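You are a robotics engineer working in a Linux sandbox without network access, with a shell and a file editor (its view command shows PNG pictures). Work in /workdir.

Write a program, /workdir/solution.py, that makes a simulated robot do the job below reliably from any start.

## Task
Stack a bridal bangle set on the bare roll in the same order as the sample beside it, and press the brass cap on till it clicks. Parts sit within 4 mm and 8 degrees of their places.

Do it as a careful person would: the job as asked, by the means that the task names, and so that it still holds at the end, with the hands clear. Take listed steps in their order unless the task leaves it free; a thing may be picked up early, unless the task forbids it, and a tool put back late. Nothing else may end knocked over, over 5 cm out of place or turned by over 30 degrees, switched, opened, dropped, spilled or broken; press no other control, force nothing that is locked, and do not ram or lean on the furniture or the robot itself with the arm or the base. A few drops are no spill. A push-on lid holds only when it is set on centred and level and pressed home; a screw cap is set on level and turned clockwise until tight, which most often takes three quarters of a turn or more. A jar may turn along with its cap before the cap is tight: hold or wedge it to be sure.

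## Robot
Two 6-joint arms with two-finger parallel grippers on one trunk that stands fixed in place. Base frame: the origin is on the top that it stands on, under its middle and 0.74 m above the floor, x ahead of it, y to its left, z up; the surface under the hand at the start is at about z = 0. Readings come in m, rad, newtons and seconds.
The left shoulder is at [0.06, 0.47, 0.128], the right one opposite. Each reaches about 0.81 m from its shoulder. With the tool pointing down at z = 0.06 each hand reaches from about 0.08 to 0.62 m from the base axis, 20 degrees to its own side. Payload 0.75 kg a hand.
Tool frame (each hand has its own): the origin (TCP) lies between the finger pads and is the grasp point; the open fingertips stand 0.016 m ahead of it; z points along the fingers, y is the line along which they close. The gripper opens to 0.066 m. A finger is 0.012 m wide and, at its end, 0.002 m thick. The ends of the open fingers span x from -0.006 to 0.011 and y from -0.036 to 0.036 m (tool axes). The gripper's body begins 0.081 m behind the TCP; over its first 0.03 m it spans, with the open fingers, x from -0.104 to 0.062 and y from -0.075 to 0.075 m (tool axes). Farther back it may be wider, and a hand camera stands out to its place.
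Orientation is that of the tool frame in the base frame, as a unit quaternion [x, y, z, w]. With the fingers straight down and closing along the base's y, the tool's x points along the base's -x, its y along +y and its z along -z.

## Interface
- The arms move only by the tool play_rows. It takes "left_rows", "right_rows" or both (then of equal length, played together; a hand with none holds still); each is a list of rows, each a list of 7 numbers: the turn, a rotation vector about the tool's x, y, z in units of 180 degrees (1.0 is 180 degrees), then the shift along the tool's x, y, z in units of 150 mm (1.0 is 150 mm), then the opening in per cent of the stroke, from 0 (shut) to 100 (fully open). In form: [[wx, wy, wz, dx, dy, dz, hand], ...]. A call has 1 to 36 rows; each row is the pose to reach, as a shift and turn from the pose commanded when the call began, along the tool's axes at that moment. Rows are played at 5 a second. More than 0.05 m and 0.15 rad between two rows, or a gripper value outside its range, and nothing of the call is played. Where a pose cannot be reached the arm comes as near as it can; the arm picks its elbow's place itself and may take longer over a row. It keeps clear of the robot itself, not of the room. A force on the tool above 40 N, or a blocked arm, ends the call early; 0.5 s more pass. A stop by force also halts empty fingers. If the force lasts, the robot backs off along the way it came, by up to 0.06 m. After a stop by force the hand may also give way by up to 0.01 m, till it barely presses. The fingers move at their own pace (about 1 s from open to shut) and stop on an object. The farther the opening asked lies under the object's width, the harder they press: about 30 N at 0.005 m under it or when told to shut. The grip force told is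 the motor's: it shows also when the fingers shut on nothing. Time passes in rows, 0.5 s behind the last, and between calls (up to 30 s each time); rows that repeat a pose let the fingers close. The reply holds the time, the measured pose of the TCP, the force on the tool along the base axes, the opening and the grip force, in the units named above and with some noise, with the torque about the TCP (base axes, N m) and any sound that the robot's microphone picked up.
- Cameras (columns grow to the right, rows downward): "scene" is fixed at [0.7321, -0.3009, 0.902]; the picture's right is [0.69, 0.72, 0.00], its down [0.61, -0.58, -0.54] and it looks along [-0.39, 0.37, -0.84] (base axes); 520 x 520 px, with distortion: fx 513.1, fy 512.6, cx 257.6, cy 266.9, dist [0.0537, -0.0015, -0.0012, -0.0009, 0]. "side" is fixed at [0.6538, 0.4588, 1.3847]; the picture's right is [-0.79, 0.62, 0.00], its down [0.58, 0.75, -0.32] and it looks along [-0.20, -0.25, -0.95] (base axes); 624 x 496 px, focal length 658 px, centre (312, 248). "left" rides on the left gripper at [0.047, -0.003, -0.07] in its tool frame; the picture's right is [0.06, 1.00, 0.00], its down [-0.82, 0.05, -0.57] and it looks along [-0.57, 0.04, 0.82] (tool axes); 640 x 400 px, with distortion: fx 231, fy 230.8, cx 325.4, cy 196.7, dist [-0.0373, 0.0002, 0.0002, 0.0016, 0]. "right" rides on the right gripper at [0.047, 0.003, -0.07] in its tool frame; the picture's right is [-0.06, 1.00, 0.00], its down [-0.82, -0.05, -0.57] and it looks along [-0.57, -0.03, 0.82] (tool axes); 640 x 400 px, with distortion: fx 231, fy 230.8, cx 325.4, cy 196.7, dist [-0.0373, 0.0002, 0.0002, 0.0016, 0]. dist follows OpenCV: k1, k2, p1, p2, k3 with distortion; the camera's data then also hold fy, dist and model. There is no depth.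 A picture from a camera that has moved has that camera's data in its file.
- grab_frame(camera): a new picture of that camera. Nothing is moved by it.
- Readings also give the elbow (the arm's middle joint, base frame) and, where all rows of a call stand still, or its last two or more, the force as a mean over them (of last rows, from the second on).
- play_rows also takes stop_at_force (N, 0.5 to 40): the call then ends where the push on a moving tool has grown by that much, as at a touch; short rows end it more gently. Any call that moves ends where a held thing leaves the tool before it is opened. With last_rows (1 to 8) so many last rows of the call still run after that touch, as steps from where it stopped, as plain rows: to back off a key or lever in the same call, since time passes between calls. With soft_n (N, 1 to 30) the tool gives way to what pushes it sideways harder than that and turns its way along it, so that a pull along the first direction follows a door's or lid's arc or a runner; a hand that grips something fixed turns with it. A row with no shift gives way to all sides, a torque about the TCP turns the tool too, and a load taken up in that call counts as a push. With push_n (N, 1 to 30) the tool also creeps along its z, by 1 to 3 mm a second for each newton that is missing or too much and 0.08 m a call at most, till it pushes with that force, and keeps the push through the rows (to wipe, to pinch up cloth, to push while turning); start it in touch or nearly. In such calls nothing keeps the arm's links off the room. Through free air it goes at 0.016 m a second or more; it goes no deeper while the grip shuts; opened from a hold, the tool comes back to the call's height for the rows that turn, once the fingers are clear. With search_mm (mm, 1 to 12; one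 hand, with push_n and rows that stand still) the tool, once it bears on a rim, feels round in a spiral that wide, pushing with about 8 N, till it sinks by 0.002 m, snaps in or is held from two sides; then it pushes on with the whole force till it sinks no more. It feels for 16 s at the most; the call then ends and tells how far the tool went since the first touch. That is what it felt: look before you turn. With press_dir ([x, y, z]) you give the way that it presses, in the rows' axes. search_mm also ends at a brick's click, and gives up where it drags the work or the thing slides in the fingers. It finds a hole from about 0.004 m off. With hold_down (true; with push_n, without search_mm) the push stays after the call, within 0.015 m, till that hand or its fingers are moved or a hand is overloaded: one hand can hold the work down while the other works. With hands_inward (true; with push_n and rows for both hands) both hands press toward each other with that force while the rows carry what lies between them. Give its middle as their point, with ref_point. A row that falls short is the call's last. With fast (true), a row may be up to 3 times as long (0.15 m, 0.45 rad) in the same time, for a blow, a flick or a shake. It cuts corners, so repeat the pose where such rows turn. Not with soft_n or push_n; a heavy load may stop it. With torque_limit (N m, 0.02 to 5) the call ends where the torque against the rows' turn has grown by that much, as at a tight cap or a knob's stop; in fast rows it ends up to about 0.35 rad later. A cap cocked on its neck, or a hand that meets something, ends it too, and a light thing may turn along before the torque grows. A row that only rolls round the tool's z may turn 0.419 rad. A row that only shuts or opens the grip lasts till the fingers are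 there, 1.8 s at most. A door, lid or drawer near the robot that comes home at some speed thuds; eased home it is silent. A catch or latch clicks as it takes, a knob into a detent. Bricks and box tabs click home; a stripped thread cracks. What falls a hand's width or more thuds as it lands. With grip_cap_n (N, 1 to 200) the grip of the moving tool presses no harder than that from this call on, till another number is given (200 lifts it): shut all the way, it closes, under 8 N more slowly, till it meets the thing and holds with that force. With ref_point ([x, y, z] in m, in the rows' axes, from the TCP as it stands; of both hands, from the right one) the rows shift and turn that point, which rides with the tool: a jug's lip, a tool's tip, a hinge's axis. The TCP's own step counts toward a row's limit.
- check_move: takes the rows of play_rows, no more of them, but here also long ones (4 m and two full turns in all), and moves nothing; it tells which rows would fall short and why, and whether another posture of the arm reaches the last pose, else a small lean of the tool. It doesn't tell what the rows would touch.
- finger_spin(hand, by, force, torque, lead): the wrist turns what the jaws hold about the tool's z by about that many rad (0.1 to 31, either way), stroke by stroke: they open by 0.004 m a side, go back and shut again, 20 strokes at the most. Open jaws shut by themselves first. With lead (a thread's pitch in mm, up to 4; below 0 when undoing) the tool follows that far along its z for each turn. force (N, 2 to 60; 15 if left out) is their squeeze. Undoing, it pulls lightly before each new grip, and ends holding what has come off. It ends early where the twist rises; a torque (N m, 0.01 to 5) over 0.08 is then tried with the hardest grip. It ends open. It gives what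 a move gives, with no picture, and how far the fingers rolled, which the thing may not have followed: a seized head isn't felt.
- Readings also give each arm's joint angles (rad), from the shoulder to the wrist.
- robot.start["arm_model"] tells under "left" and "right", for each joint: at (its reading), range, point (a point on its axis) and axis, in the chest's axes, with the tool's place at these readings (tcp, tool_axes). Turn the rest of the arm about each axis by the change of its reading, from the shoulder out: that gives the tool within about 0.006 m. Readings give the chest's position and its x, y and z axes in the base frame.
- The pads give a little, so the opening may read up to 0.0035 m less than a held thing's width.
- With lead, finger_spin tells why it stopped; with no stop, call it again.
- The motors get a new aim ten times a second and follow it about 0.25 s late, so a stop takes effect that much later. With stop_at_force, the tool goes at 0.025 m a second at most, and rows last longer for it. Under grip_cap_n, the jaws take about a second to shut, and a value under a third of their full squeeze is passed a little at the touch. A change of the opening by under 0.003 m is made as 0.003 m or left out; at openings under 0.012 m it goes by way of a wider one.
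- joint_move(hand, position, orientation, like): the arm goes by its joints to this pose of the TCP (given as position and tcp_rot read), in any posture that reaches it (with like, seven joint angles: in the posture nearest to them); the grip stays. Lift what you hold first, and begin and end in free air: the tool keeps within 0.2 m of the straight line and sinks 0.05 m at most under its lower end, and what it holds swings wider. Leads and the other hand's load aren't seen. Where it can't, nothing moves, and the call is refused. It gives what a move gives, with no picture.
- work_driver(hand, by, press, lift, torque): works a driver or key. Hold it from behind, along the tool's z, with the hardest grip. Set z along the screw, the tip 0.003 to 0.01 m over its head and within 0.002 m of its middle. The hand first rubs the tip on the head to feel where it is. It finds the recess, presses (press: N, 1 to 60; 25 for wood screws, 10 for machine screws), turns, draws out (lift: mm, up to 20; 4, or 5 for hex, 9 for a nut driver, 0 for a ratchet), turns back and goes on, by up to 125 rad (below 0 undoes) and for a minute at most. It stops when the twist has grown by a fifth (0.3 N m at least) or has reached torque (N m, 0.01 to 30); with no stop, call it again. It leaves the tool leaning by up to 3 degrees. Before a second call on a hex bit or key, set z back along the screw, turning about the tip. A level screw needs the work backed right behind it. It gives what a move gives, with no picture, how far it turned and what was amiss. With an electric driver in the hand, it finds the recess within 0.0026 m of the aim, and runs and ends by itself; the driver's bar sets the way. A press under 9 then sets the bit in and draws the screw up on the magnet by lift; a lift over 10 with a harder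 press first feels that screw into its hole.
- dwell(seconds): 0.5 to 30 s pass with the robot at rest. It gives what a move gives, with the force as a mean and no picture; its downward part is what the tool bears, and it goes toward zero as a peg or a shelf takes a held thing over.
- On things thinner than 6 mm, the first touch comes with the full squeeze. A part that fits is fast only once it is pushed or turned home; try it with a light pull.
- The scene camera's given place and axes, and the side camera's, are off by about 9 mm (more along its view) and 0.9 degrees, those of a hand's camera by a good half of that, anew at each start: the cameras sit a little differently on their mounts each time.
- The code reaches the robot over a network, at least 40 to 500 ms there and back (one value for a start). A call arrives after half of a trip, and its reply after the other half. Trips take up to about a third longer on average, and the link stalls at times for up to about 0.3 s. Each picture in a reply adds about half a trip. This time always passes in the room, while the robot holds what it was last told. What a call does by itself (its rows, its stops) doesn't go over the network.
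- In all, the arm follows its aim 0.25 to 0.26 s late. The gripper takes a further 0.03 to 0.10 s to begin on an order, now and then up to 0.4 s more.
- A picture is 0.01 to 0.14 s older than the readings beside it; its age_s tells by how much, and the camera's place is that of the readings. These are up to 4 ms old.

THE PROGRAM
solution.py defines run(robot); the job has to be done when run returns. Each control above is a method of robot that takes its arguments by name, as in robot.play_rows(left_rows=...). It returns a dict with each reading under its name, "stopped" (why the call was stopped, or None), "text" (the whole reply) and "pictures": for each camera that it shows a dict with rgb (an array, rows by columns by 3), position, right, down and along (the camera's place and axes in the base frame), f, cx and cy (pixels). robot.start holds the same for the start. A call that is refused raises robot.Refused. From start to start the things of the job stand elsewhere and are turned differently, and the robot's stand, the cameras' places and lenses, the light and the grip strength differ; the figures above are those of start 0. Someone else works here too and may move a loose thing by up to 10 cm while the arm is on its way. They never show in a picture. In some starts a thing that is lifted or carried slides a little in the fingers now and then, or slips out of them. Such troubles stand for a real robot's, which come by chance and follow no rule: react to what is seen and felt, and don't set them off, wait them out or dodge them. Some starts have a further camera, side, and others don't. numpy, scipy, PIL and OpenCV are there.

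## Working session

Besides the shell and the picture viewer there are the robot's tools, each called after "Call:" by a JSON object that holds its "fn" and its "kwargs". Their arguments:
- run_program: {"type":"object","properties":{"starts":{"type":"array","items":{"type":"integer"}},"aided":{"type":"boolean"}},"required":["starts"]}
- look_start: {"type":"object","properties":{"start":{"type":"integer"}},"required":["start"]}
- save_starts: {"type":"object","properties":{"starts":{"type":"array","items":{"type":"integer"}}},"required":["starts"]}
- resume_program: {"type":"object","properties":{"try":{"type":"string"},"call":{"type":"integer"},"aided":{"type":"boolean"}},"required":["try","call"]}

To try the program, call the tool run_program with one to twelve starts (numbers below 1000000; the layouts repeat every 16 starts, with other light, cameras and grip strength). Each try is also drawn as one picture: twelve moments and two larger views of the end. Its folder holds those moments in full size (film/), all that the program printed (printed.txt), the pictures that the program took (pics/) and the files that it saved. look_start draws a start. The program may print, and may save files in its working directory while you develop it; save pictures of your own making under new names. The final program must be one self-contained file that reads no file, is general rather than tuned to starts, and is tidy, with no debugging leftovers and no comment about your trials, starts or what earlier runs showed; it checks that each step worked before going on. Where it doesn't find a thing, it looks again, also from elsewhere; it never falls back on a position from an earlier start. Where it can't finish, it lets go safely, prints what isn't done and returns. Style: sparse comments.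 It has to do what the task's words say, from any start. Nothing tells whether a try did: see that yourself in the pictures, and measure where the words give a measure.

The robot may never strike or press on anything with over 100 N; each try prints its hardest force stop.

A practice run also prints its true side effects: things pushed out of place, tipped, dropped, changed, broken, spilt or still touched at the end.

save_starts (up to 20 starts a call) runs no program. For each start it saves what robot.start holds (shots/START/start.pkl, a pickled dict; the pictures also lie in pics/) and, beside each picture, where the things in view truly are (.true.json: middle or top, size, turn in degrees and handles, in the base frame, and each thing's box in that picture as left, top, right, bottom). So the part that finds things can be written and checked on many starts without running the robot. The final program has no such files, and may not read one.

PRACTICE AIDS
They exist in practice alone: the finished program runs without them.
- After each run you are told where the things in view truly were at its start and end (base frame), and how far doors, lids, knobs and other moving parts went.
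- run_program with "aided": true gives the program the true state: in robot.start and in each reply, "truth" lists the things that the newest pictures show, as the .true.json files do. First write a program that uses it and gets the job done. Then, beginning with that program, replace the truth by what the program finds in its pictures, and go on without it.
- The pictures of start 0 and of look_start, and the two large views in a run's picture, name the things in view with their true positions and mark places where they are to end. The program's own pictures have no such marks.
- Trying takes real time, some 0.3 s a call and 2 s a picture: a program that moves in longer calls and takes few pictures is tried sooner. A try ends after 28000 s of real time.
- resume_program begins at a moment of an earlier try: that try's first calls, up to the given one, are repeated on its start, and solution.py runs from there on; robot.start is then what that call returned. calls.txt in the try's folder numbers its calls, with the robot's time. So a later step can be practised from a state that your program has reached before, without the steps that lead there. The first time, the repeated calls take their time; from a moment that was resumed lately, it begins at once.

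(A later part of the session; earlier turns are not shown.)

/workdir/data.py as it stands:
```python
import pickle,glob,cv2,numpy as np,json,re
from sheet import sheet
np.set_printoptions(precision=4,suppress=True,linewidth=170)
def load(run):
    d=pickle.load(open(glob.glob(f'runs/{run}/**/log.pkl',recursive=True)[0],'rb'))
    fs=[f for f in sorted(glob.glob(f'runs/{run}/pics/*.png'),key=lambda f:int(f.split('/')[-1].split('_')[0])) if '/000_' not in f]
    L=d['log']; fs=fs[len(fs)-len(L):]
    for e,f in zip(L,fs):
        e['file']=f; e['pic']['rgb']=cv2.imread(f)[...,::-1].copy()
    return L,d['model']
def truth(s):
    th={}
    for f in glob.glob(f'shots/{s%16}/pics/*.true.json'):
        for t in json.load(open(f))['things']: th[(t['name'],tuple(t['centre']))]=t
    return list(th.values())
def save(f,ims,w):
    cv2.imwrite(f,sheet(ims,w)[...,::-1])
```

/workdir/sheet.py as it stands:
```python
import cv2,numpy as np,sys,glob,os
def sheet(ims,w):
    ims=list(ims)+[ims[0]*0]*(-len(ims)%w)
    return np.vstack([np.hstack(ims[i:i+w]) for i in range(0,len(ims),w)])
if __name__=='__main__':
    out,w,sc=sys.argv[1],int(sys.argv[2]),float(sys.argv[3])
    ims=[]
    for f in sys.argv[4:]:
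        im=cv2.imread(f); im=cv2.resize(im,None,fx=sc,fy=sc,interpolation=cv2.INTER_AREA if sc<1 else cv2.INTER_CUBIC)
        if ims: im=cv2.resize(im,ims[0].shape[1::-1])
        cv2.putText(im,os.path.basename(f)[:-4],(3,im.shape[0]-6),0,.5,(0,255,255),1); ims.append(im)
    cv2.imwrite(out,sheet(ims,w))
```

View /workdir/v/a.png

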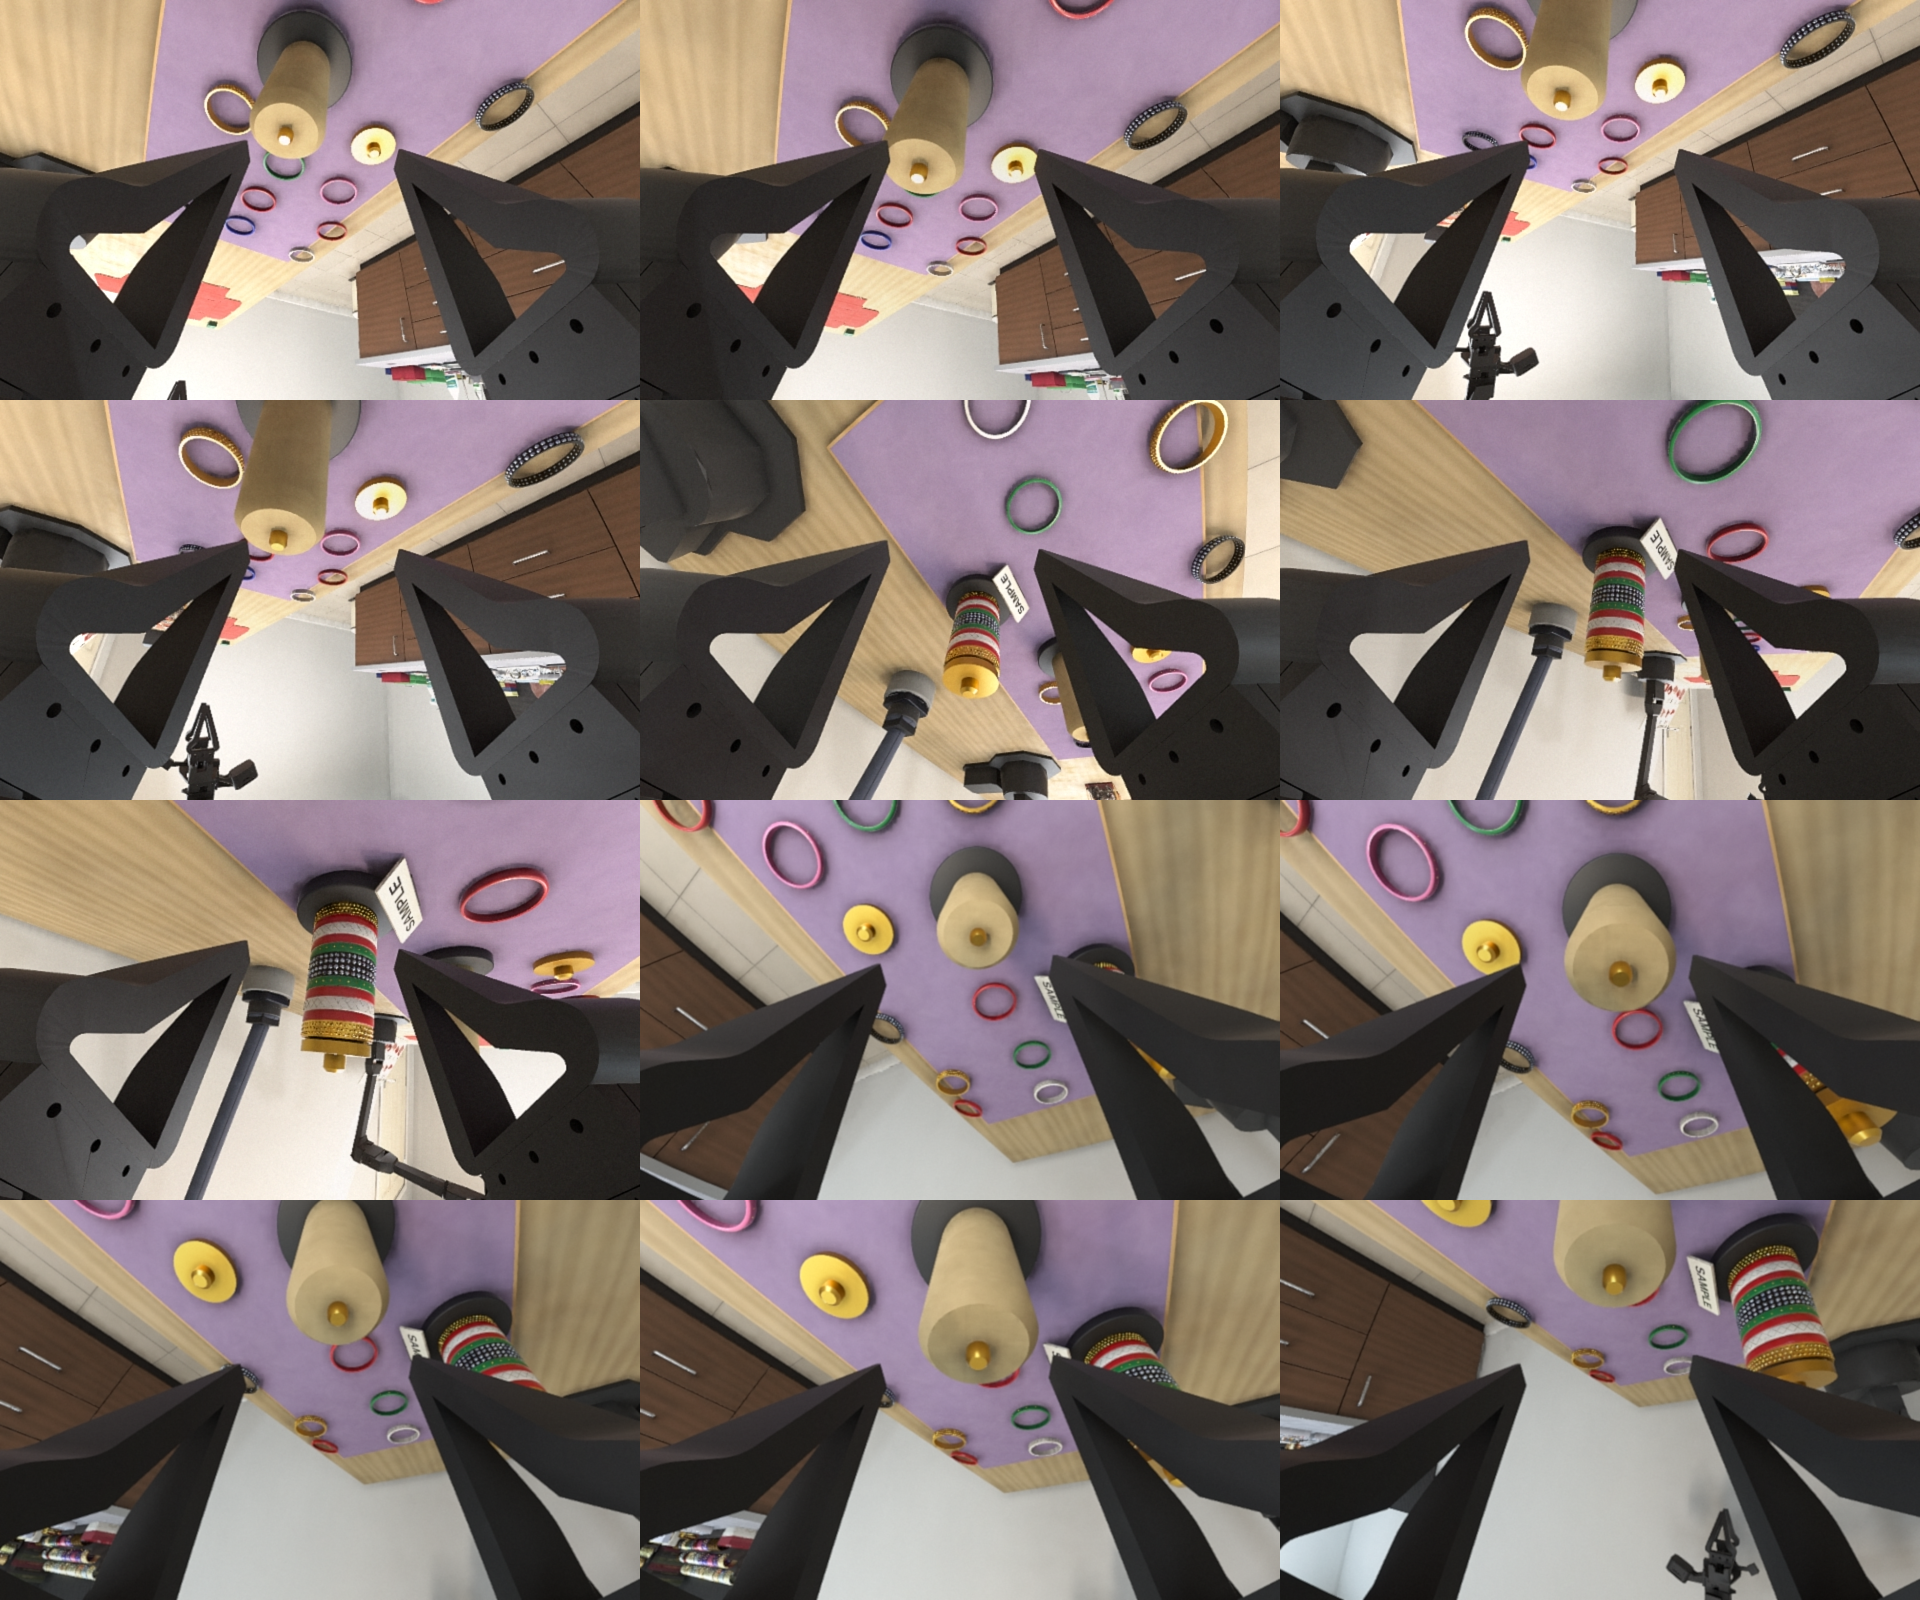

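View /workdir/v/b.png

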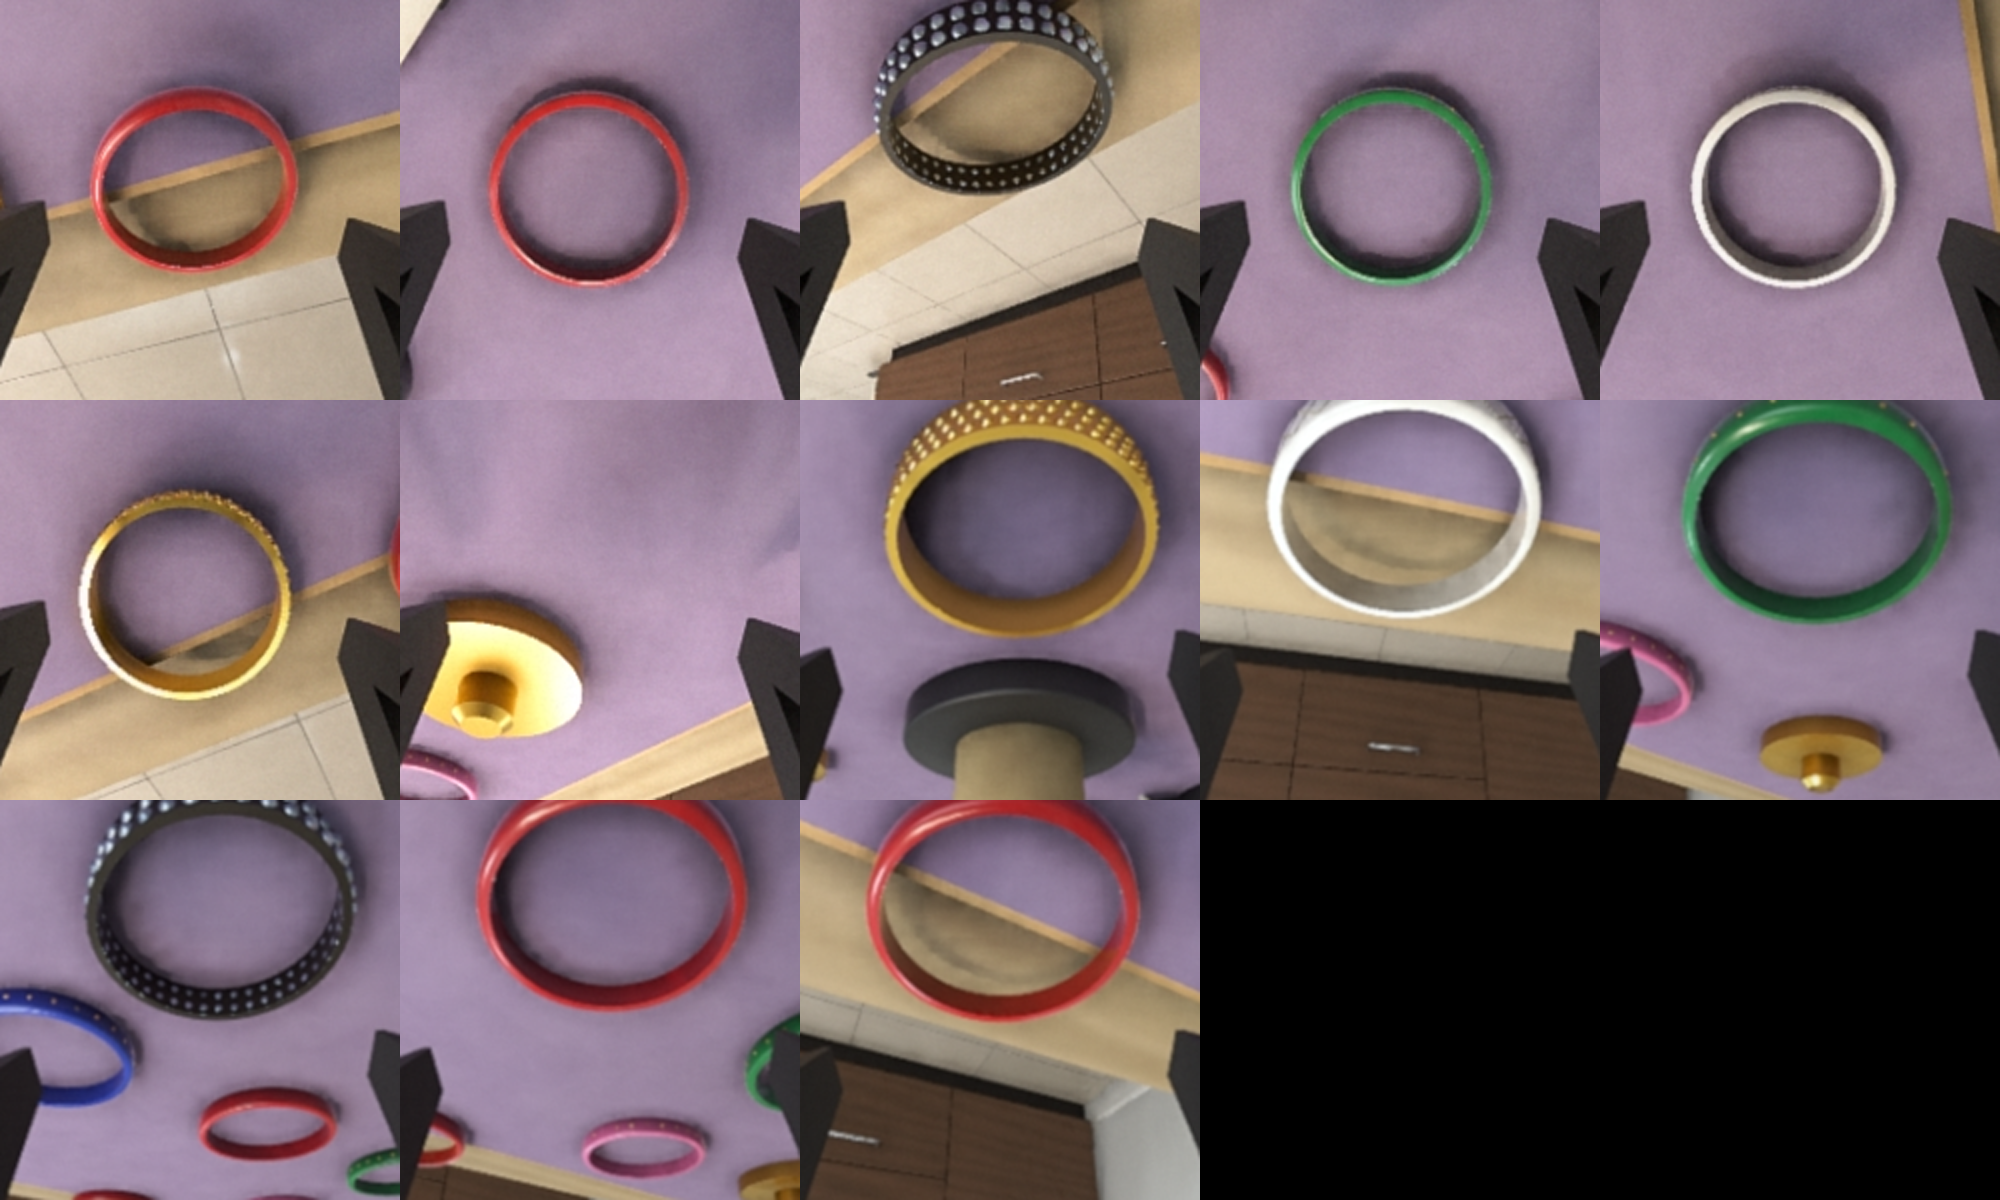

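```bash
cd /workdir; cat > vis0.py <<'E'
import cv2, numpy as np
from scipy import ndimage
from scipy.spatial.transform import Rotation as Rot
UP=np.array([0,0,1.])
def unit(v): return v/np.linalg.norm(v,axis=-1,keepdims=True)
def frame(R,p):
    T=np.eye(4); T[:3,:3]=R; T[:3,3]=p; return T
def across(axis):
    a=unit(np.cross([0,1.,0],axis)) if abs(axis[1])<.9 else unit(np.cross(axis,UP))
    return a,np.cross(axis,a)
def features(rgb):
    l=np.log(rgb.astype(np.float32)+20)
    r,g,b=l[...,0],l[...,1],l[...,2]
    return np.stack([(r+g+b)/3,1.6*(r-g),1.6*((r+g)/2-b)],-1)
class View:
    def __init__(s,pic,pose=None):
        s.rgb=np.asarray(pic['rgb']); s.f=np.array([pic['f'],pic.get('fy',pic['f'])]); s.c=np.array([pic['cx'],pic['cy']])-.5
        s.dist=np.array(pic.get('dist',np.zeros(5)),float)
        if pose is None: pose=frame(Rot.from_matrix(np.array([pic['right'],pic['down'],pic['along']]).T).as_matrix(),pic['position'])
        s.pose=pose; s.feat=cv2.GaussianBlur(features(s.rgb),(0,0),.6)
        s.hidden=np.zeros(s.rgb.shape[:2],np.uint8)
    @property
    def eye(s): return s.pose[:3,3]
    def project(s,P):
        q=(P-s.eye)@s.pose[:3,:3]; z=np.maximum(q[...,2],1e-3)
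        x,y=np.clip(q[...,0]/z,-2,2),np.clip(q[...,1]/z,-2,2); r2=x*x+y*y; k1,k2,p1,p2,k3=s.dist
        g=1+r2*(k1+r2*(k2+r2*k3))
        return np.stack([x*g+2*p1*x*y+p2*(r2+2*x*x),y*g+p1*(r2+2*y*y)+2*p2*x*y],-1)*s.f+s.c
    def at(s,img,uv,border=0):
        m=np.asarray(uv,np.float32); m2=m.reshape(-1,m.shape[-2],2) if m.ndim>2 else m[None]
        out=cv2.remap(img,m2,None,cv2.INTER_LINEAR,borderMode=cv2.BORDER_CONSTANT,borderValue=border)
        return out.reshape(m.shape[:-1]+img.shape[2:])
    def sees(s,uv): return s.at(s.hidden,uv,255)==0
def ring_profile(h,ri=26.,ro=29.7,rs=28.3):
    a=h/2
    return np.array([(ri,-a),(rs,-a),((rs+2*ro)/3,-a*.6),(ro,0),((rs+2*ro)/3,a*.6),(rs,a),(ri,a)])*1e-3
def ring_outline(prof,c,ax,eye,n=72):
    a,b=across(ax); phi=np.arange(n)*2*np.pi/n
    er=np.outer(np.cos(phi),a)+np.outer(np.sin(phi),b); tan=np.cross(ax,er)
    e=np.stack([er@(eye-c),np.full(n,ax@(eye-c))],1)
    mid=(prof.min(0)+prof.max(0))/2; d=prof[None]-e[:,None]; m=(mid-e)[:,None]
    ang=np.arctan2(m[...,0]*d[...,1]-m[...,1]*d[...,0],(m*d).sum(-1))
    v=prof[np.r_[ang.argmin(1),ang.argmax(1)]]; er=np.vstack([er,er]); tan=np.vstack([tan,tan])
    P=c+er*v[:,:1]+ax*v[:,1:]; inside=c+er*mid[0]+ax*mid[1]
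    Q=P[:,None]+unit(eye-P)[:,None]*np.r_[-.03:-.001:.001,.002:.03:.001][None,:,None]-c
    z=Q@ax; r=np.sqrt(np.maximum((Q*Q).sum(-1)-z*z,0))
    ok=~((r>prof[:,0].min()+4e-4)&(r<prof[1,0]-2e-4)&(abs(z)<prof[:,1].max()-2e-4)).any(1)
    return P[ok],tan[ok],inside[ok]
def fit(view,outline,c,ax,reach=5,tilt_sd=.15,pos_sd=.02,dbg=None):
    c0,ax0=c.copy(),ax.copy()
    for w in (reach,reach*.6,2.5,2):
        P,T,I=outline(c,ax,view.eye)
        uv=view.project(P); t=unit(view.project(P+T*1e-4)-uv+1e-9); nr=np.stack([t[:,1],-t[:,0]],1)
        ui=view.project(I); nr*=np.where(((uv-ui)*nr).sum(1)<0,-1,1)[:,None]
        total=len(P); ok=view.sees(uv)&view.sees(uv+3*nr)&view.sees(ui)
        if ok.sum()<20: return None
        P,uv,nr,ui=P[ok],uv[ok],nr[ok],ui[ok]
        s=np.arange(-np.ceil(w)-2,np.ceil(w)+2.1,.5)
        F=view.at(view.feat,uv[:,None]+nr[:,None]*s[None,:,None])
        fg=view.at(view.feat,np.vstack([ui,(ui+uv)/2])); bg=view.at(view.feat,np.vstack([uv+nr*(w*.5+1),uv+nr*(w+2)]))
        def dens(S):
            X=F.reshape(-1,3); d2=(X*X).sum(1)[:,None]+(S*S).sum(1)[None]-2*X@S.T
            return (1/(1+d2/.01)**2).mean(1).reshape(F.shape[:2])
        pf,pb=dens(fg),dens(bg); p=pf/(pf+pb)
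        g=np.zeros(F.shape[:2]); g[:,1:-1]=np.linalg.norm(F[:,2:]-F[:,:-2],axis=-1)
        sc=np.zeros_like(g); sc[:,3:-3]=np.sqrt(g[:,3:-3])*np.maximum(p[:,:-6]-p[:,6:]+.1,0)
        sc[:,1:-1]*=(g[:,1:-1]>=g[:,2:])&(g[:,1:-1]>=g[:,:-2])
        sc*=np.exp(-.5*(s/w)**2)*(g>.025)
        k=np.clip(sc.argmax(1),1,len(s)-2); i=np.arange(len(k)); good=sc[i,k]>.02
        off=s[k]+.25*(g[i,k-1]-g[i,k+1])/np.minimum(g[i,k-1]-2*g[i,k]+g[i,k+1],-1e-6)*good
        a,b=across(ax)
        moves=[np.eye(3)[j]+0*P for j in range(3)]+[np.cross(a,P-c),np.cross(b,P-c)]
        J=np.stack([((view.project(P+m*1e-5)-uv)*nr).sum(1)/1e-5 for m in moves],1)
        pri=np.r_[[1/pos_sd**2]*3,[1/tilt_sd**2]*2]; back=np.cross(ax,ax0); x0=np.r_[c0-c,back@a,back@b]
        x=np.zeros(5); base=good*np.minimum(sc[i,k]/.15,1)
        for sd in (w,w/2,max(w/4,.6),.6):
            W=base/(1+((off-J@x)/sd)**2)**2
            x=np.linalg.solve(J.T@(J*W[:,None])+np.diag(pri),J.T@(W*off)+pri*x0)
        c=c+x[:3]; ax=Rot.from_rotvec(a*x[3]+b*x[4]).apply(ax)
    res=off-J@x; hit=good&(abs(res)<.9)
    if dbg is not None: dbg.append((uv+nr*off[:,None],hit,uv+nr*(J@x)[:,None],P,nr,good))
    return dict(c=c,ax=ax,q=hit.mean(),seen=len(P)/total,rms=np.sqrt(np.mean(res[hit]**2)) if hit.any() else 9,col=np.median(view.at(view.feat,ui),0))
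def ring_candidates(view,lo,hi,z=.014,scales=(.92,1,1.08),step=.0015):
    xs,ys=np.arange(lo[0],hi[0],step),np.arange(lo[1],hi[1],step)
    G=np.stack([*np.meshgrid(xs,ys,indexing='ij'),np.full((len(xs),len(ys)),z)],-1)
    uv=view.project(G); F=view.at(view.feat,uv); F[~view.sees(uv)]=np.nan
    m=int(.045/step); F=np.pad(F,((m,m),(m,m),(0,0)),constant_values=np.nan).transpose(2,0,1).copy()
    def sh(r,a):
        i,j=m+int(round(r*np.cos(a)/step)),m+int(round(r*np.sin(a)/step)); return F[:,i:i+len(xs),j:j+len(ys)]
    best=np.zeros(G.shape[:2]); bs=np.ones(G.shape[:2])
    for k in scales:
        tot=0
        for a in np.arange(24)*np.pi/12:
            mid=sh(.028*k,a); d=((mid-sh(.019*k,a))*(mid-sh(.037*k,a))).sum(0)
            tot=tot+np.nan_to_num(np.sqrt(np.clip(d,0,.04)/.04),nan=.3)/24
        bs[tot>best]=k; best=np.maximum(best,tot)
    pk=(best==ndimage.maximum_filter(best,21))&(best>.55)
    out=[]
    for i,j in sorted(zip(*np.nonzero(pk)),key=lambda t:-best[t]):
        c=view.eye+(G[i,j]-view.eye)/bs[i,j]
        if all(np.linalg.norm(c-o[0])>.03 for o in out): out.append((c,best[i,j]))
    return out
E
cat > t1.py <<'E'
from data import *; from vis0 import *; import time,sys
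res={}
for run in ['003_start0','003_start2','003_start5']:
  L,m=load(run); ims=[]
  for n,e in enumerate(L):
    v=View(e['pic']); t0=time.time()
    cs=ring_candidates(v,np.maximum(v.eye[:2]-.3,(.1,-.6)),np.minimum(v.eye[:2]+.3,(.62,.7))); t1=time.time()
    im=v.rgb.copy(); out=[]
    for c,s in cs:
        dbg=[]; r=fit(v,lambda c,a,e:ring_outline(ring_profile(9),c,a,e),c,UP,4,dbg=dbg)
        if r is None: continue
        r['cam']=(r['c']-v.eye)@v.pose[:3,:3]; r['s']=s; out.append(r)
        for p,h in zip(dbg[0][2],dbg[0][1]): im[int(np.clip(round(p[1]),0,399)),int(np.clip(round(p[0]),0,639))]=(0,255,255) if h else (255,0,0)
        u=v.project(r['c']); cv2.putText(im,f"{s:.2f} {r['q']:.2f}",(int(u[0])-25,int(u[1])),0,.35,(255,255,0),1)
    res[run,n]=out
    if e['tag']=='survey': ims.append(im)
  print(t1-t0,time.time()-t1)
  save(f'v/{run}.png',ims[:3]+ims[11:14],3)
pickle.dump(res,open('t1.pkl','wb'))
E
time python3 t1.py
```

```text
0.059375762939453125 0.16724157333374023
0.05309295654296875 0.09610605239868164
0.052392005920410156 0.11360740661621094
real	0m39.657s
user	1m12.170s
sys	0m4.781s
```

View /workdir/v/003_start2.png

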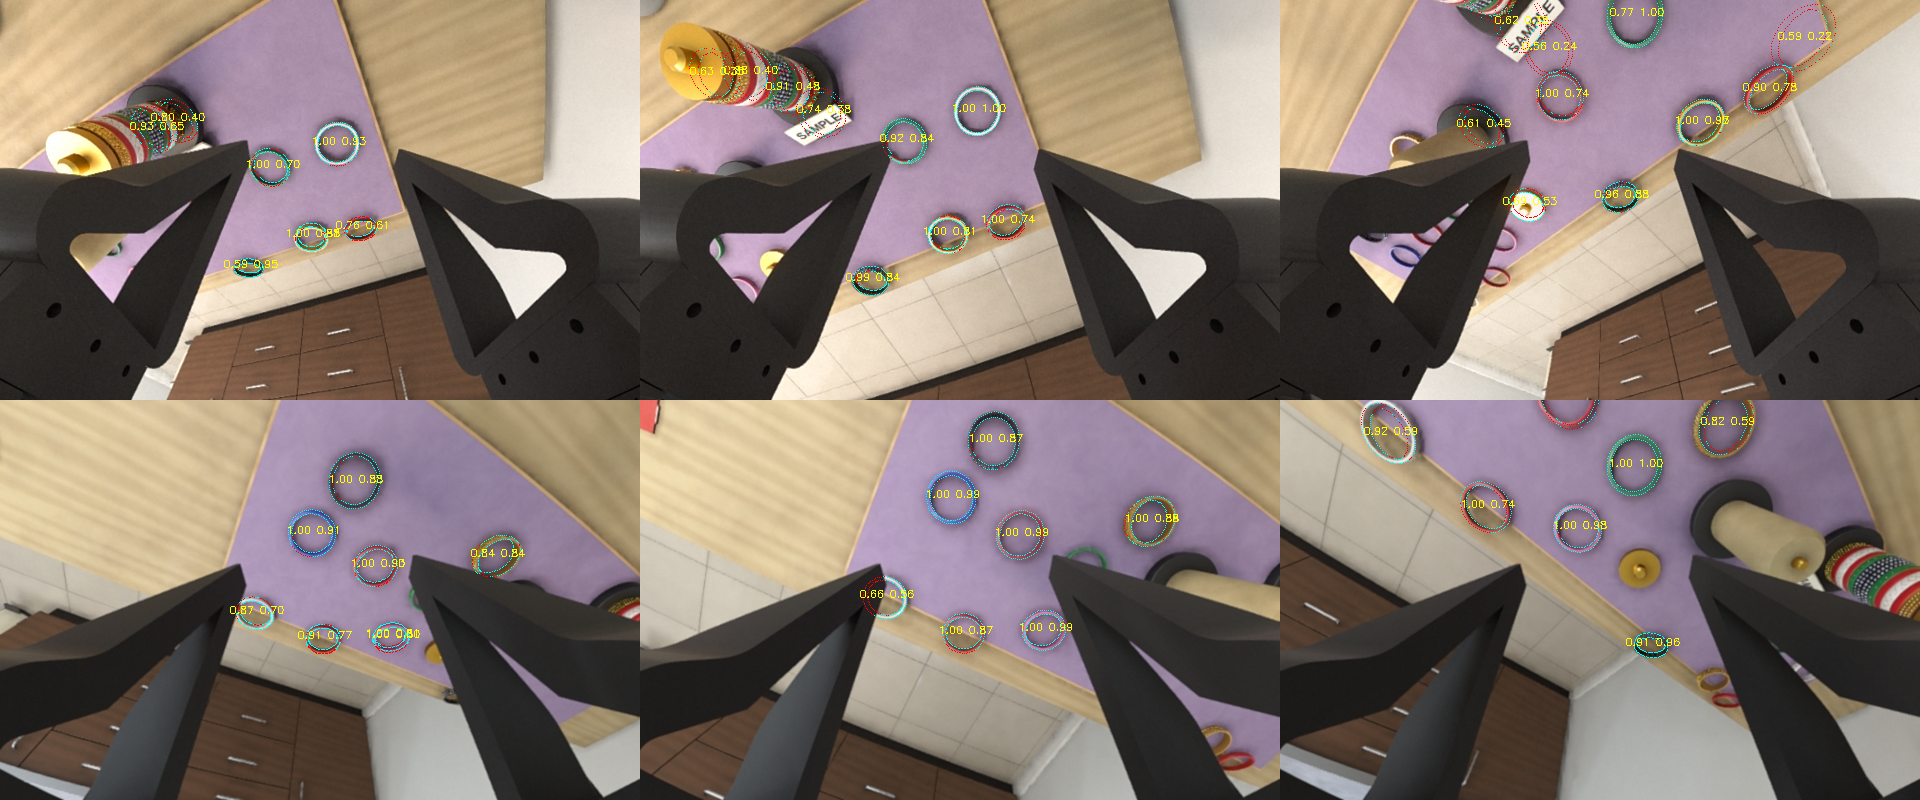

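```bash
cd /workdir; cat > t2.py <<'E'
from data import *; from vis0 import *
from scipy.optimize import least_squares
res=pickle.load(open('t1.pkl','rb'))
def fk(m,q):
    T=np.eye(4)
    for a,p,q0,qq in zip(m['axis'],m['point'],m['at'],q):
        if not any(a): continue
        R=Rot.from_rotvec(unit(np.array(a))*(qq-q0)).as_matrix(); T=T@frame(R,p-R@p)
    T=T@frame(Rot.from_matrix(np.array(m['tool_axes']).T).as_matrix(),m['tcp']); T[2,3]+=.128; return T
ALL={}
for run in ['003_start0','003_start2','003_start5']:
  L,M=load(run); s=int(run.split('start')[1])
  T=np.array([t['centre'] for t in truth(s) if t['name'].endswith('bangle') and not(s==5 and 'green' in t['name'] and t['centre'][1]<0)])
  for n,e in enumerate(L):
    v=View(e['pic']); O=[]
    for r in res[run,n]:
        d=np.linalg.norm(T-r['c'],axis=1)
        if r['q']>.75 and r['s']>.8 and d.min()<.04: O.append((r['cam'],T[d.argmin()]))
    ALL.setdefault((run,e['h']),[M[e['h']],[]])[1].append((e,O))
    if len(O)<4 or __name__!='__main__': continue
    A=np.array([o[0] for o in O]); B=np.array([o[1] for o in O])
    def f(x):
        q=(B-v.eye-x[:3])@(Rot.from_rotvec(x[3:]).as_matrix()@v.pose[:3,:3])
        return np.r_[((unit(q)-unit(A))*231).ravel(),(np.linalg.norm(q,axis=1)/np.linalg.norm(A,axis=1)-1)*15]
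    r=least_squares(f,np.zeros(6),loss='soft_l1',f_scale=.5); x=r.x
    dR=Rot.from_rotvec(x[3:]); dtcp=v.eye+x[:3]+dR.apply(e['p']-v.eye)-e['p']
    if s!=5: print(s,e['h'][0],e['tag'][:6],len(O),'tcp',np.round(dtcp*1e3,1),'tool',np.round(e['R'].T@dtcp*1e3,1),'rot',np.round(np.degrees(x[3:]),1),'tool',np.round(np.degrees(e['R'].T@x[3:]),1),'%.2f %.3f'%(np.sqrt(np.mean(r.fun**2)),np.median(r.fun[-len(O):])/15))
E
python3 t2.py
```

```text
0 l finger 5 tcp [1.8 8.1 2. ] tool [ 6.2  5.9 -0.2] rot [-0.6  3.6 -2.6] tool [2.4 1.5 3.5] 0.32 0.021
0 l finger 4 tcp [ 0.3  8.6 -0.8] tool [6.5 4.9 2.8] rot [-0.4  3.3 -2.6] tool [2.1 1.4 3.4] 0.22 0.025
0 l finger 4 tcp [ 0.1  8.1 -1.2] tool [6.1 4.5 3.2] rot [-0.3  3.3 -2.6] tool [2.  1.5 3.4] 0.22 0.026
0 l survey 4 tcp [-2.6  9.8 -5.2] tool [6.6 7.6 5.5] rot [-0.9  1.9 -3.6] tool [1.5 1.2 3.7] 0.27 0.019
0 l survey 4 tcp [-13.8   1.7  -4.3] tool [11.1 -4.7  8.1] rot [ 0.4 -0.5 -3. ] tool [-1.5 -0.2  2.7] 0.28 0.021
0 l survey 4 tcp [-4.3  4.4 -5.7] tool [5.7 2.  5.9] rot [ 0.2  1.3 -3.3] tool [0.3 1.2 3.3] 0.34 -0.005
0 r finger 6 tcp [2.3 0.9 6.8] tool [ 0.1 -1.4 -7.1] rot [ 1.8  0.3 -0.8] tool [-1.4 -1.3  0.3] 0.17 0.002
0 r finger 5 tcp [-0.4  1.7  3.8] tool [-0.   1.3 -4. ] rot [ 1.9 -0.3 -1. ] tool [-1.  -1.8  0.7] 0.12 0.008
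0 r survey 5 tcp [-4.2 -3.9  3.3] tool [ 5.8  0.  -3.2] rot [ 2.8 -0.9 -0.9] tool [-1.5 -2.6  0.9] 0.20 0.012
0 r survey 5 tcp [-5.3 -0.7  5.3] tool [ 3.7  4.  -5.1] rot [ 2.2 -0.8 -0.9] tool [-0.6 -2.3  0.9] 0.17 0.019
0 r survey 6 tcp [-4.5  4.1  5.9] tool [ 4.6  3.9 -6. ] rot [ 0.8 -1.  -0.8] tool [-0.8 -1.   0.8] 0.32 0.017
0 r survey 8 tcp [ 2.9 -0.8  8.6] tool [ 1.8 -2.3 -8.6] rot [ 1.9  1.3 -0.7] tool [-0.7 -2.2  0.6] 0.15 0.008
0 r survey 5 tcp [-0.6 -2.6  2.9] tool [ 1.7 -0.6 -3.6] rot [ 2.3 -0.3 -1.1] tool [-0.4 -2.2  1.2] 0.16 0.006
0 r survey 7 tcp [ 0.  -0.3  8.8] tool [-2.1 -0.2 -8.5] rot [ 1.6  0.6 -0.8] tool [-1.2 -0.8  1.2] 0.19 -0.001
2 l finger 4 tcp [-1.   0.9  7.7] tool [ 3.7 -0.4 -6.9] rot [-0.3  1.  -1.5] tool [0.5 0.3 1.8] 0.22 0.020
2 l survey 5 tcp [7.3 8.6 7.1] tool [-0.3 10.9 -7.6] rot [-2.3  2.6 -1.7] tool [2.6 1.3 2.6] 0.20 0.013
2 l survey 4 tcp [-12.6   7.9   2.6] tool [14.6 -2.8 -2.2] rot [-0.5 -2.  -2.2] tool [-1.  -1.8  2.2] 0.15 0.014
2 l survey 4 tcp [ 4.5  0.9 12.6] tool [ -1.2   4.3 -12.7] rot [ 0.9  1.9 -1.5] tool [1.  1.8 1.5] 0.19 -0.001
2 l survey 8 tcp [-0.8  4.7 11. ] tool [  1.    5.  -10.9] rot [ 0.1  1.1 -1.7] tool [-0.1  1.   1.7] 0.24 -0.012
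2 l survey 4 tcp [-2.9 13.2  7.4] tool [11.1 -7.9 -7.3] rot [-3.3  0.1 -1.6] tool [-1.2 -3.   1.7] 0.26 -0.011
2 r finger 4 tcp [10.9  7.  -4.9] tool [-12.7  -5.4   1. ] rot [-3.8  3.3  2.5] tool [ 0.1  5.  -2.6] 0.11 0.013
2 r finger 4 tcp [18.4 -7.2 -6.4] tool [ -5.7 -19.4   4.8] rot [-0.4  5.1  2.6] tool [-3.   3.1 -3.7] 0.09 0.009
2 r finger 6 tcp [ 0.3 -3.6 -5.6] tool [ 1.  -2.2  6.2] rot [-1.4  0.8  2.5] tool [ 0.8  1.6 -2.3] 0.11 0.012
2 r survey 6 tcp [-0.1 -4.8 -8.1] tool [ 2.  -4.2  8.2] rot [-1.   0.2  2.7] tool [ 0.9  0.6 -2.7] 0.12 0.003
2 r survey 5 tcp [-0.4 -3.2 -4.8] tool [ 0.3 -2.7  5.1] rot [-0.9  0.9  2.6] tool [ 1.2  1.2 -2.3] 0.16 0.021
2 r survey 6 tcp [ 9.5 -4.5 -7.3] tool [-9.7 -4.2  7.2] rot [-1.7  1.6  2.8] tool [ 1.8  1.4 -2.8] 0.20 0.009
2 r survey 6 tcp [ 3.9 -1.5 -6.6] tool [ 2.9 -3.1  6.6] rot [-1.6  1.1  2.9] tool [-1.6  1.1 -2.8] 0.10 0.005
2 r survey 5 tcp [ 5.8 -5.1 -7.5] tool [ 2.  -7.8  7.2] rot [-1.9 -0.1  3. ] tool [ 0.5  1.4 -3.2] 0.29 0.029
2 r survey 5 tcp [ 2.7 -1.5 -3.6] tool [-1.8 -2.6  3.6] rot [-2.1  1.1  2.5] tool [ 1.4  1.9 -2.5] 0.10 0.009
```

```bash
cd /workdir; cat > t3.py <<'E'
from t2 import *
def joints(m,q):
    T=np.eye(4); T[2,3]=.128; A=[];P=[]
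    for a,p,q0,qq in zip(m['axis'],m['point'],m['at'],q):
        if not any(a): continue
        a=unit(np.array(a)); A.append(T[:3,:3]@a); P.append(T[:3,:3]@p+T[:3,3])
        R=Rot.from_rotvec(a*(qq-q0)).as_matrix(); T=T@frame(R,p-R@p)
    return np.array(A),np.array(P)
def grav(A,P,e):
    ms=[(1,.9,(P[1]+P[2])/2+.2*(P[2]-P[1])),(2,.9,P[2]+.6*(P[4]-P[2])),(4,.12,(P[4]+P[5])/2),(5,.6,e['p']+e['R']@[-.025,0,-.09])]
    return np.array([sum(A[j]@np.cross(c-P[j],[0,0,-9.8*mm]) for k,mm,c in ms if k>=j) for j in range(6)])
for key,(m,V) in ALL.items():
    D=[]
    for e,O in V:
        if not O: continue
        A,P=joints(m,e['q']); v=View(e['pic']); 
        J=np.vstack([np.cross(A,e['p']-P).T,A.T]); lag=np.linalg.solve(J,np.r_[e['cp']-e['p'],Rot.from_matrix(e['cR']@e['R'].T).as_rotvec()])
        D.append((v.pose,A,P,grav(A,P,e),np.array([o[0] for o in O]),np.array([o[1] for o in O]),np.delete(e['q'],2),lag,e['tag']))
    qm=np.mean([d[6] for d in D],0)
    print(key,len(D),sum(len(d[4]) for d in D))
    for name,sd in dict(off=[1,1,0,0,0,0],sag=[1,1,1,0,0,0],base=[1,1,1,1,0,0],gain=[1,1,1,0,1,0],play=[1,1,1,0,0,1],all=[1,1,1,1,1,1]).items():
        S=np.r_[[.03]*6,[.004]*3,[.008]*3,0,.005,.005,.03,.03,.03,[.003]*3,[.01]*3,[.02]*6,[.01]*6]*np.repeat(sd,6)
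        def f(y,split=False):
            x=y*S; out=[]
            for T,A,P,g,a,b,q,lag,tag in D:
                dq=x[:6]+x[12:18]*g+x[24:30]*(q-qm)+x[30:36]*np.tanh(g/.05)
                w=dq@A+x[21:24]; t=dq@np.cross(A,T[:3,3]-P)+x[18:21]+np.cross(x[21:24],T[:3,3]-P[0])
                R=Rot.from_rotvec(w).as_matrix()@T[:3,:3]; p=T[:3,3]+t+R@x[6:9]; R=R@Rot.from_rotvec(x[9:12]).as_matrix()
                qq=(b-p)@R; out.append(((unit(qq)-unit(a))*231).ravel())
            return out if split else np.r_[np.concatenate(out),y*.4]
        r=least_squares(f,np.zeros(36),loss='soft_l1',f_scale=1); x=r.x*S
        print('  ',name,'rms %.2f'%np.sqrt(1.5*np.mean(r.fun[:-36]**2)),np.round(np.degrees(x[:6]),1),np.round(x[6:9]*1e3,1),np.round(np.degrees(x[9:12]),1),np.round(np.degrees(x[12:18]),1),np.round(np.degrees(x[24:30]),1) if sd[4] else '',np.round(np.degrees(x[30:]),1) if sd[5] else '')
E
time python3 t3.py
```

```text
('003_start0', 'left') 23 54
   off rms 0.95 [-0.5  1.  -0.9  0.   2.4 -3.3] [-2.1 -0.5  2.5] [-0.3 -0.1  0.3] [0. 0. 0. 0. 0. 0.]  
   sag rms 0.89 [-0.7  1.7 -2.7  0.1  2.7 -3.4] [-2.6 -4.5  2.9] [-0.7 -0.   0.4] [ 0.  -0.1  0.4 -1.9 -0.1 -0.2]  
   base rms 0.41 [-0.   0.2 -0.9  0.2  2.8 -3.1] [ 0.3 -4.2  1.6] [-0.9 -0.4 -0. ] [-0.   0.   0.3  0.  -0.9 -0.1]  
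   gain rms 0.57 [-0.2  0.6 -1.8 -0.1  3.  -3.2] [ 3.9 -1.1  2.2] [-0.6 -0.8 -0.2] [-0.   0.2  0.1  1.1 -0.4 -0. ] [-0.9 -2.  -0.2  1.4 -0.2 -0.4] 
   play rms 0.87 [-0.7  1.6 -2.5  0.2  2.9 -3.4] [-2.8 -4.8  3.5] [-0.9  0.   0.5] [-0.  -0.1  0.3  3.   0.2 -0.2]  [ 0.   0.2 -0.2 -0.5 -0.  -0.4]
   all rms 0.40 [-0.1 -0.5 -0.7  0.3  2.8 -3.2] [-0.2 -4.2  1.4] [-0.9 -0.3  0. ] [ 0.   0.1  0.3  1.5 -0.7 -0.1] [ 0.2 -0.1  0.2  0.   0.3  0.1] [-0.  -0.1 -0.1 -0.1  0.  -0.1]
('003_start0', 'right') 16 61
   off rms 0.46 [-0.3 -0.3  0.3  0.9 -0.7  0.7] [ 2.8  0.4 -6. ] [-0.8 -0.2 -0.2] [0. 0. 0. 0. 0. 0.]  
   sag rms 0.42 [-0.3  0.1  1.4  1.  -0.6  0.7] [ 3.   1.9 -6.7] [-0.7 -0.3 -0.2] [-0.  -0.  -0.4  0.1  0.2 -0.2]  
   base rms 0.32 [-0.4  1.   1.5  0.9 -0.3  0.6] [ 3.3  0.5 -5.4] [-0.8 -0.3 -0.2] [ 0.  -0.1 -0.6  0.1  0.8 -0. ]  
   gain rms 0.36 [-0.3  0.2  0.2  0.9  0.1  0.7] [ 2.5  0.4 -6. ] [-0.6 -0.2 -0.1] [ 0.   0.  -0.3 -1.   0.1  0.1] [ 0.3  0.3  0.4 -1.1  0.1  0.1] 
   play rms 0.39 [-0.3  0.4  0.9  1.  -0.2  0.7] [ 3.1  0.3 -6.3] [-0.9 -0.3 -0.2] [-0.  -0.  -0.4  1.2  0.6 -0.1]  [ 0.   0.   0.1 -0.2 -0.1 -0.2]
   all rms 0.31 [-0.3  0.4  0.9  0.9  0.4  0.6] [ 2.7 -0.9 -4.2] [-0.9 -0.2 -0.2] [-0.  -0.  -0.5 -0.1  1.  -0. ] [ 0.3  0.4  0.3 -0.6  0.   0. ] [ 0.   0.   0.1  0.  -0.1 -0. ]
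('003_start2', 'left') 23 58
   off rms 0.40 [-0.4 -0.2 -0.1  0.7  0.9 -1.8] [ 0.9  6.2 -6.6] [0.4 0.1 0.2] [0. 0. 0. 0. 0. 0.]  
   sag rms 0.39 [-0.4  0.2 -0.2  0.7  1.1 -1.9] [ 0.9  5.3 -6.7] [0.3 0.1 0.2] [ 0.  -0.  -0.1 -0.2  0.1  0.1]  
   base rms 0.36 [-0.3 -0.4  0.3  0.7  1.  -1.8] [ 1.4  5.2 -6.2] [0.3 0.  0.2] [ 0.   0.  -0.1  0.2  0.1 -0. ]  
   gain rms 0.34 [-0.2 -0.5  0.1  0.6  1.  -1.8] [ 2.9  5.5 -7. ] [ 0.3 -0.1 -0. ] [-0.   0.1 -0.1 -0.6  0.3  0. ] [-0.2 -0.5  0.1 -1.   0.2 -0.1] 
   play rms 0.38 [-0.4  0.2 -0.1  0.7  1.1 -1.9] [ 0.8  5.1 -6.6] [0.2 0.1 0.2] [-0.  -0.  -0.1  0.4  0.4  0.1]  [ 0.   0.  -0.  -0.1 -0.   0.1]
   all rms 0.32 [-0.2 -0.1  0.3  0.7  0.8 -1.7] [ 2.5  4.8 -5.9] [ 0.3 -0.1  0. ] [ 0.   0.  -0.1  0.1  0.6  0. ] [-0.2 -0.2  0.1 -1.   0.2 -0. ] [ 0.  -0.   0.  -0.1 -0.   0.1]
('003_start2', 'right') 18 64
   off rms 0.65 [-0.1  0.8 -0.9 -0.9  1.4 -2.3] [ 0.5 -1.5  5.4] [ 0.2 -0.  -0.6] [0. 0. 0. 0. 0. 0.]  
   sag rms 0.57 [-0.2  0.8 -2.8 -0.9  1.3 -2.4] [ 1.3 -2.9  4.4] [ 0.1 -0.1 -0.6] [ 0.   0.   0.5 -1.3 -0.4  0.4]  
   base rms 0.24 [ 0.2  0.3 -0.  -0.7  1.1 -2.4] [ 0.4 -2.3  3.4] [ 0.  -0.1 -0.3] [-0.   0.   0.1 -0.2 -0.5  0.2]  
   gain rms 0.43 [-0.1  1.3 -1.5 -1.  -0.3 -2.5] [ 0.1  0.7 -0.5] [-0.  -0.  -0.4] [ 0.  -0.2  0.7 -0.4 -0.6  0.1] [-0.4  0.5 -0.5  1.   0.6 -0.2] 
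   play rms 0.56 [-0.2  0.5 -2.5 -0.9  1.  -2.4] [ 1.4 -2.4  3.8] [ 0.1 -0.1 -0.6] [ 0.   0.   0.6 -1.8 -0.9  0.3]  [ 0.   0.1 -0.2  0.1  0.1  0.7]
   all rms 0.24 [ 0.2  0.7  0.2 -0.7  0.7 -2.4] [-0.  -1.5  2.3] [-0.   0.  -0.2] [ 0.  -0.1  0.1 -0.3 -0.3 -0. ] [-0.1  0.3 -0.1 -0.   0.3 -0.1] [-0.   0.1  0.   0.  -0.  -0. ]
('003_start5', 'left') 23 65
   off rms 0.43 [ 0.7  0.3 -0.4 -2.3 -0.  -0.3] [-0.3 -0.5 -2.6] [0.3 0.3 0.2] [0. 0. 0. 0. 0. 0.]  
   sag rms 0.43 [ 0.7  0.3 -0.6 -2.3 -0.  -0.3] [-0.4 -0.7 -2.8] [0.3 0.3 0.2] [-0.  -0.   0.1 -0.2 -0.1 -0.1]  
   base rms 0.37 [ 0.7  0.2  0.1 -2.4 -0.1 -0.2] [ 1.2  0.1 -1.5] [0.4 0.1 0.1] [ 0.   0.  -0.1  0.5  0.2 -0.1]  
   gain rms 0.42 [ 0.7 -0.5 -0.7 -2.3  0.2 -0.3] [-0.3 -1.  -1.6] [0.3 0.3 0.2] [-0.   0.1  0.  -0.  -0.1 -0. ] [-0.  -0.9  0.1 -0.1 -0.2  0.1] 
   play rms 0.43 [ 0.7  0.3 -0.5 -2.3 -0.  -0.3] [-0.3 -0.9 -2.6] [0.2 0.3 0.2] [ 0.  -0.   0.  -0.5  0.1 -0.1]  [-0.   0.  -0.1  0.1 -0.  -0.1]
   all rms 0.36 [ 0.7  0.2  0.2 -2.4 -0.2 -0.2] [ 1.3  0.2 -2.1] [0.4 0.1 0. ] [ 0.   0.  -0.   0.   0.2 -0. ] [0.1 0.2 0.1 0.1 0.2 0.1] [-0.   0.   0.   0.1  0.  -0. ]
('003_start5', 'right') 17 57
   off rms 0.71 [ 1.2 -0.5  0.6 -1.9 -1.7 -5. ] [-1.4 -2.9 -9.7] [-0.   0.1 -0.1] [0. 0. 0. 0. 0. 0.]  
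   sag rms 0.58 [ 1.2 -1.   4.4 -1.9 -1.6 -4.9] [-2.4  0.2 -7.9] [ 0.3  0.1 -0.1] [-0.   0.  -1.   1.8  1.3 -0.2]  
   base rms 0.28 [ 0.8 -0.8  0.  -2.2 -1.7 -4.9] [-2.2  0.3 -7.8] [ 0.4  0.1 -0.2] [-0.   0.1 -0.   0.4  0.5 -0.1]  
   gain rms 0.55 [ 1.2  0.6  3.6 -1.9 -1.4 -4.8] [-1.9 -0.9 -8. ] [ 0.4  0.1 -0.1] [-0.  -0.2 -0.9  0.2  0.7 -0.1] [ 0.1  1.3 -0.1 -1.2 -0.4  0.2] 
   play rms 0.53 [ 1.2 -1.   4.4 -1.9 -1.4 -4.8] [-2.3 -1.5 -6.3] [ 0.1  0.2 -0.1] [-0.   0.  -1.1  3.3  2.1 -0.2]  [-0.  -0.1  0.4 -0.2 -0.1 -0.3]
   all rms 0.27 [ 0.7 -0.7  0.3 -2.2 -2.1 -5. ] [-2.3  0.5 -8.6] [ 0.5  0.1 -0.2] [-0.   0.   0.1  0.2  0.2 -0. ] [ 0.1  0.2 -0.2  0.1 -0.   0. ] [ 0.  -0.1  0.  -0.   0.  -0.1]
real	0m21.701s
user	0m21.362s
sys	0m0.536s
```

```bash
cd /workdir; python3 -c "
from data import *
ims=[];z=[]
for run in ['003_start2','003_start5']:
  L,m=load(run)
  F=[e for e in L if e['tag']=='fingers']
  print([e['o'] for e in F])
  if run[-1]=='2': ims+=[e['pic']['rgb'] for e in F[1:4]]
  else: ims+=[e['pic']['rgb'] for e in F[5:8]]
  z.append(cv2.resize((255*(F[2 if run[-1]=='2' else 6]['pic']['rgb'][130:230,240:400]/255.)**.6).astype(np.uint8),None,fx=6,fy=6,interpolation=cv2.INTER_CUBIC))
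cv2.imwrite('v/a.png',np.vstack([sheet(ims,3),np.hstack(z)])[...,::-1])
"
```

```text
[0.0, 0.02, 0.043, 0.066, 0.0, 0.02, 0.043, 0.066]
[0.0, 0.0199, 0.043, 0.066, 0.0, 0.0199, 0.043, 0.066]
```

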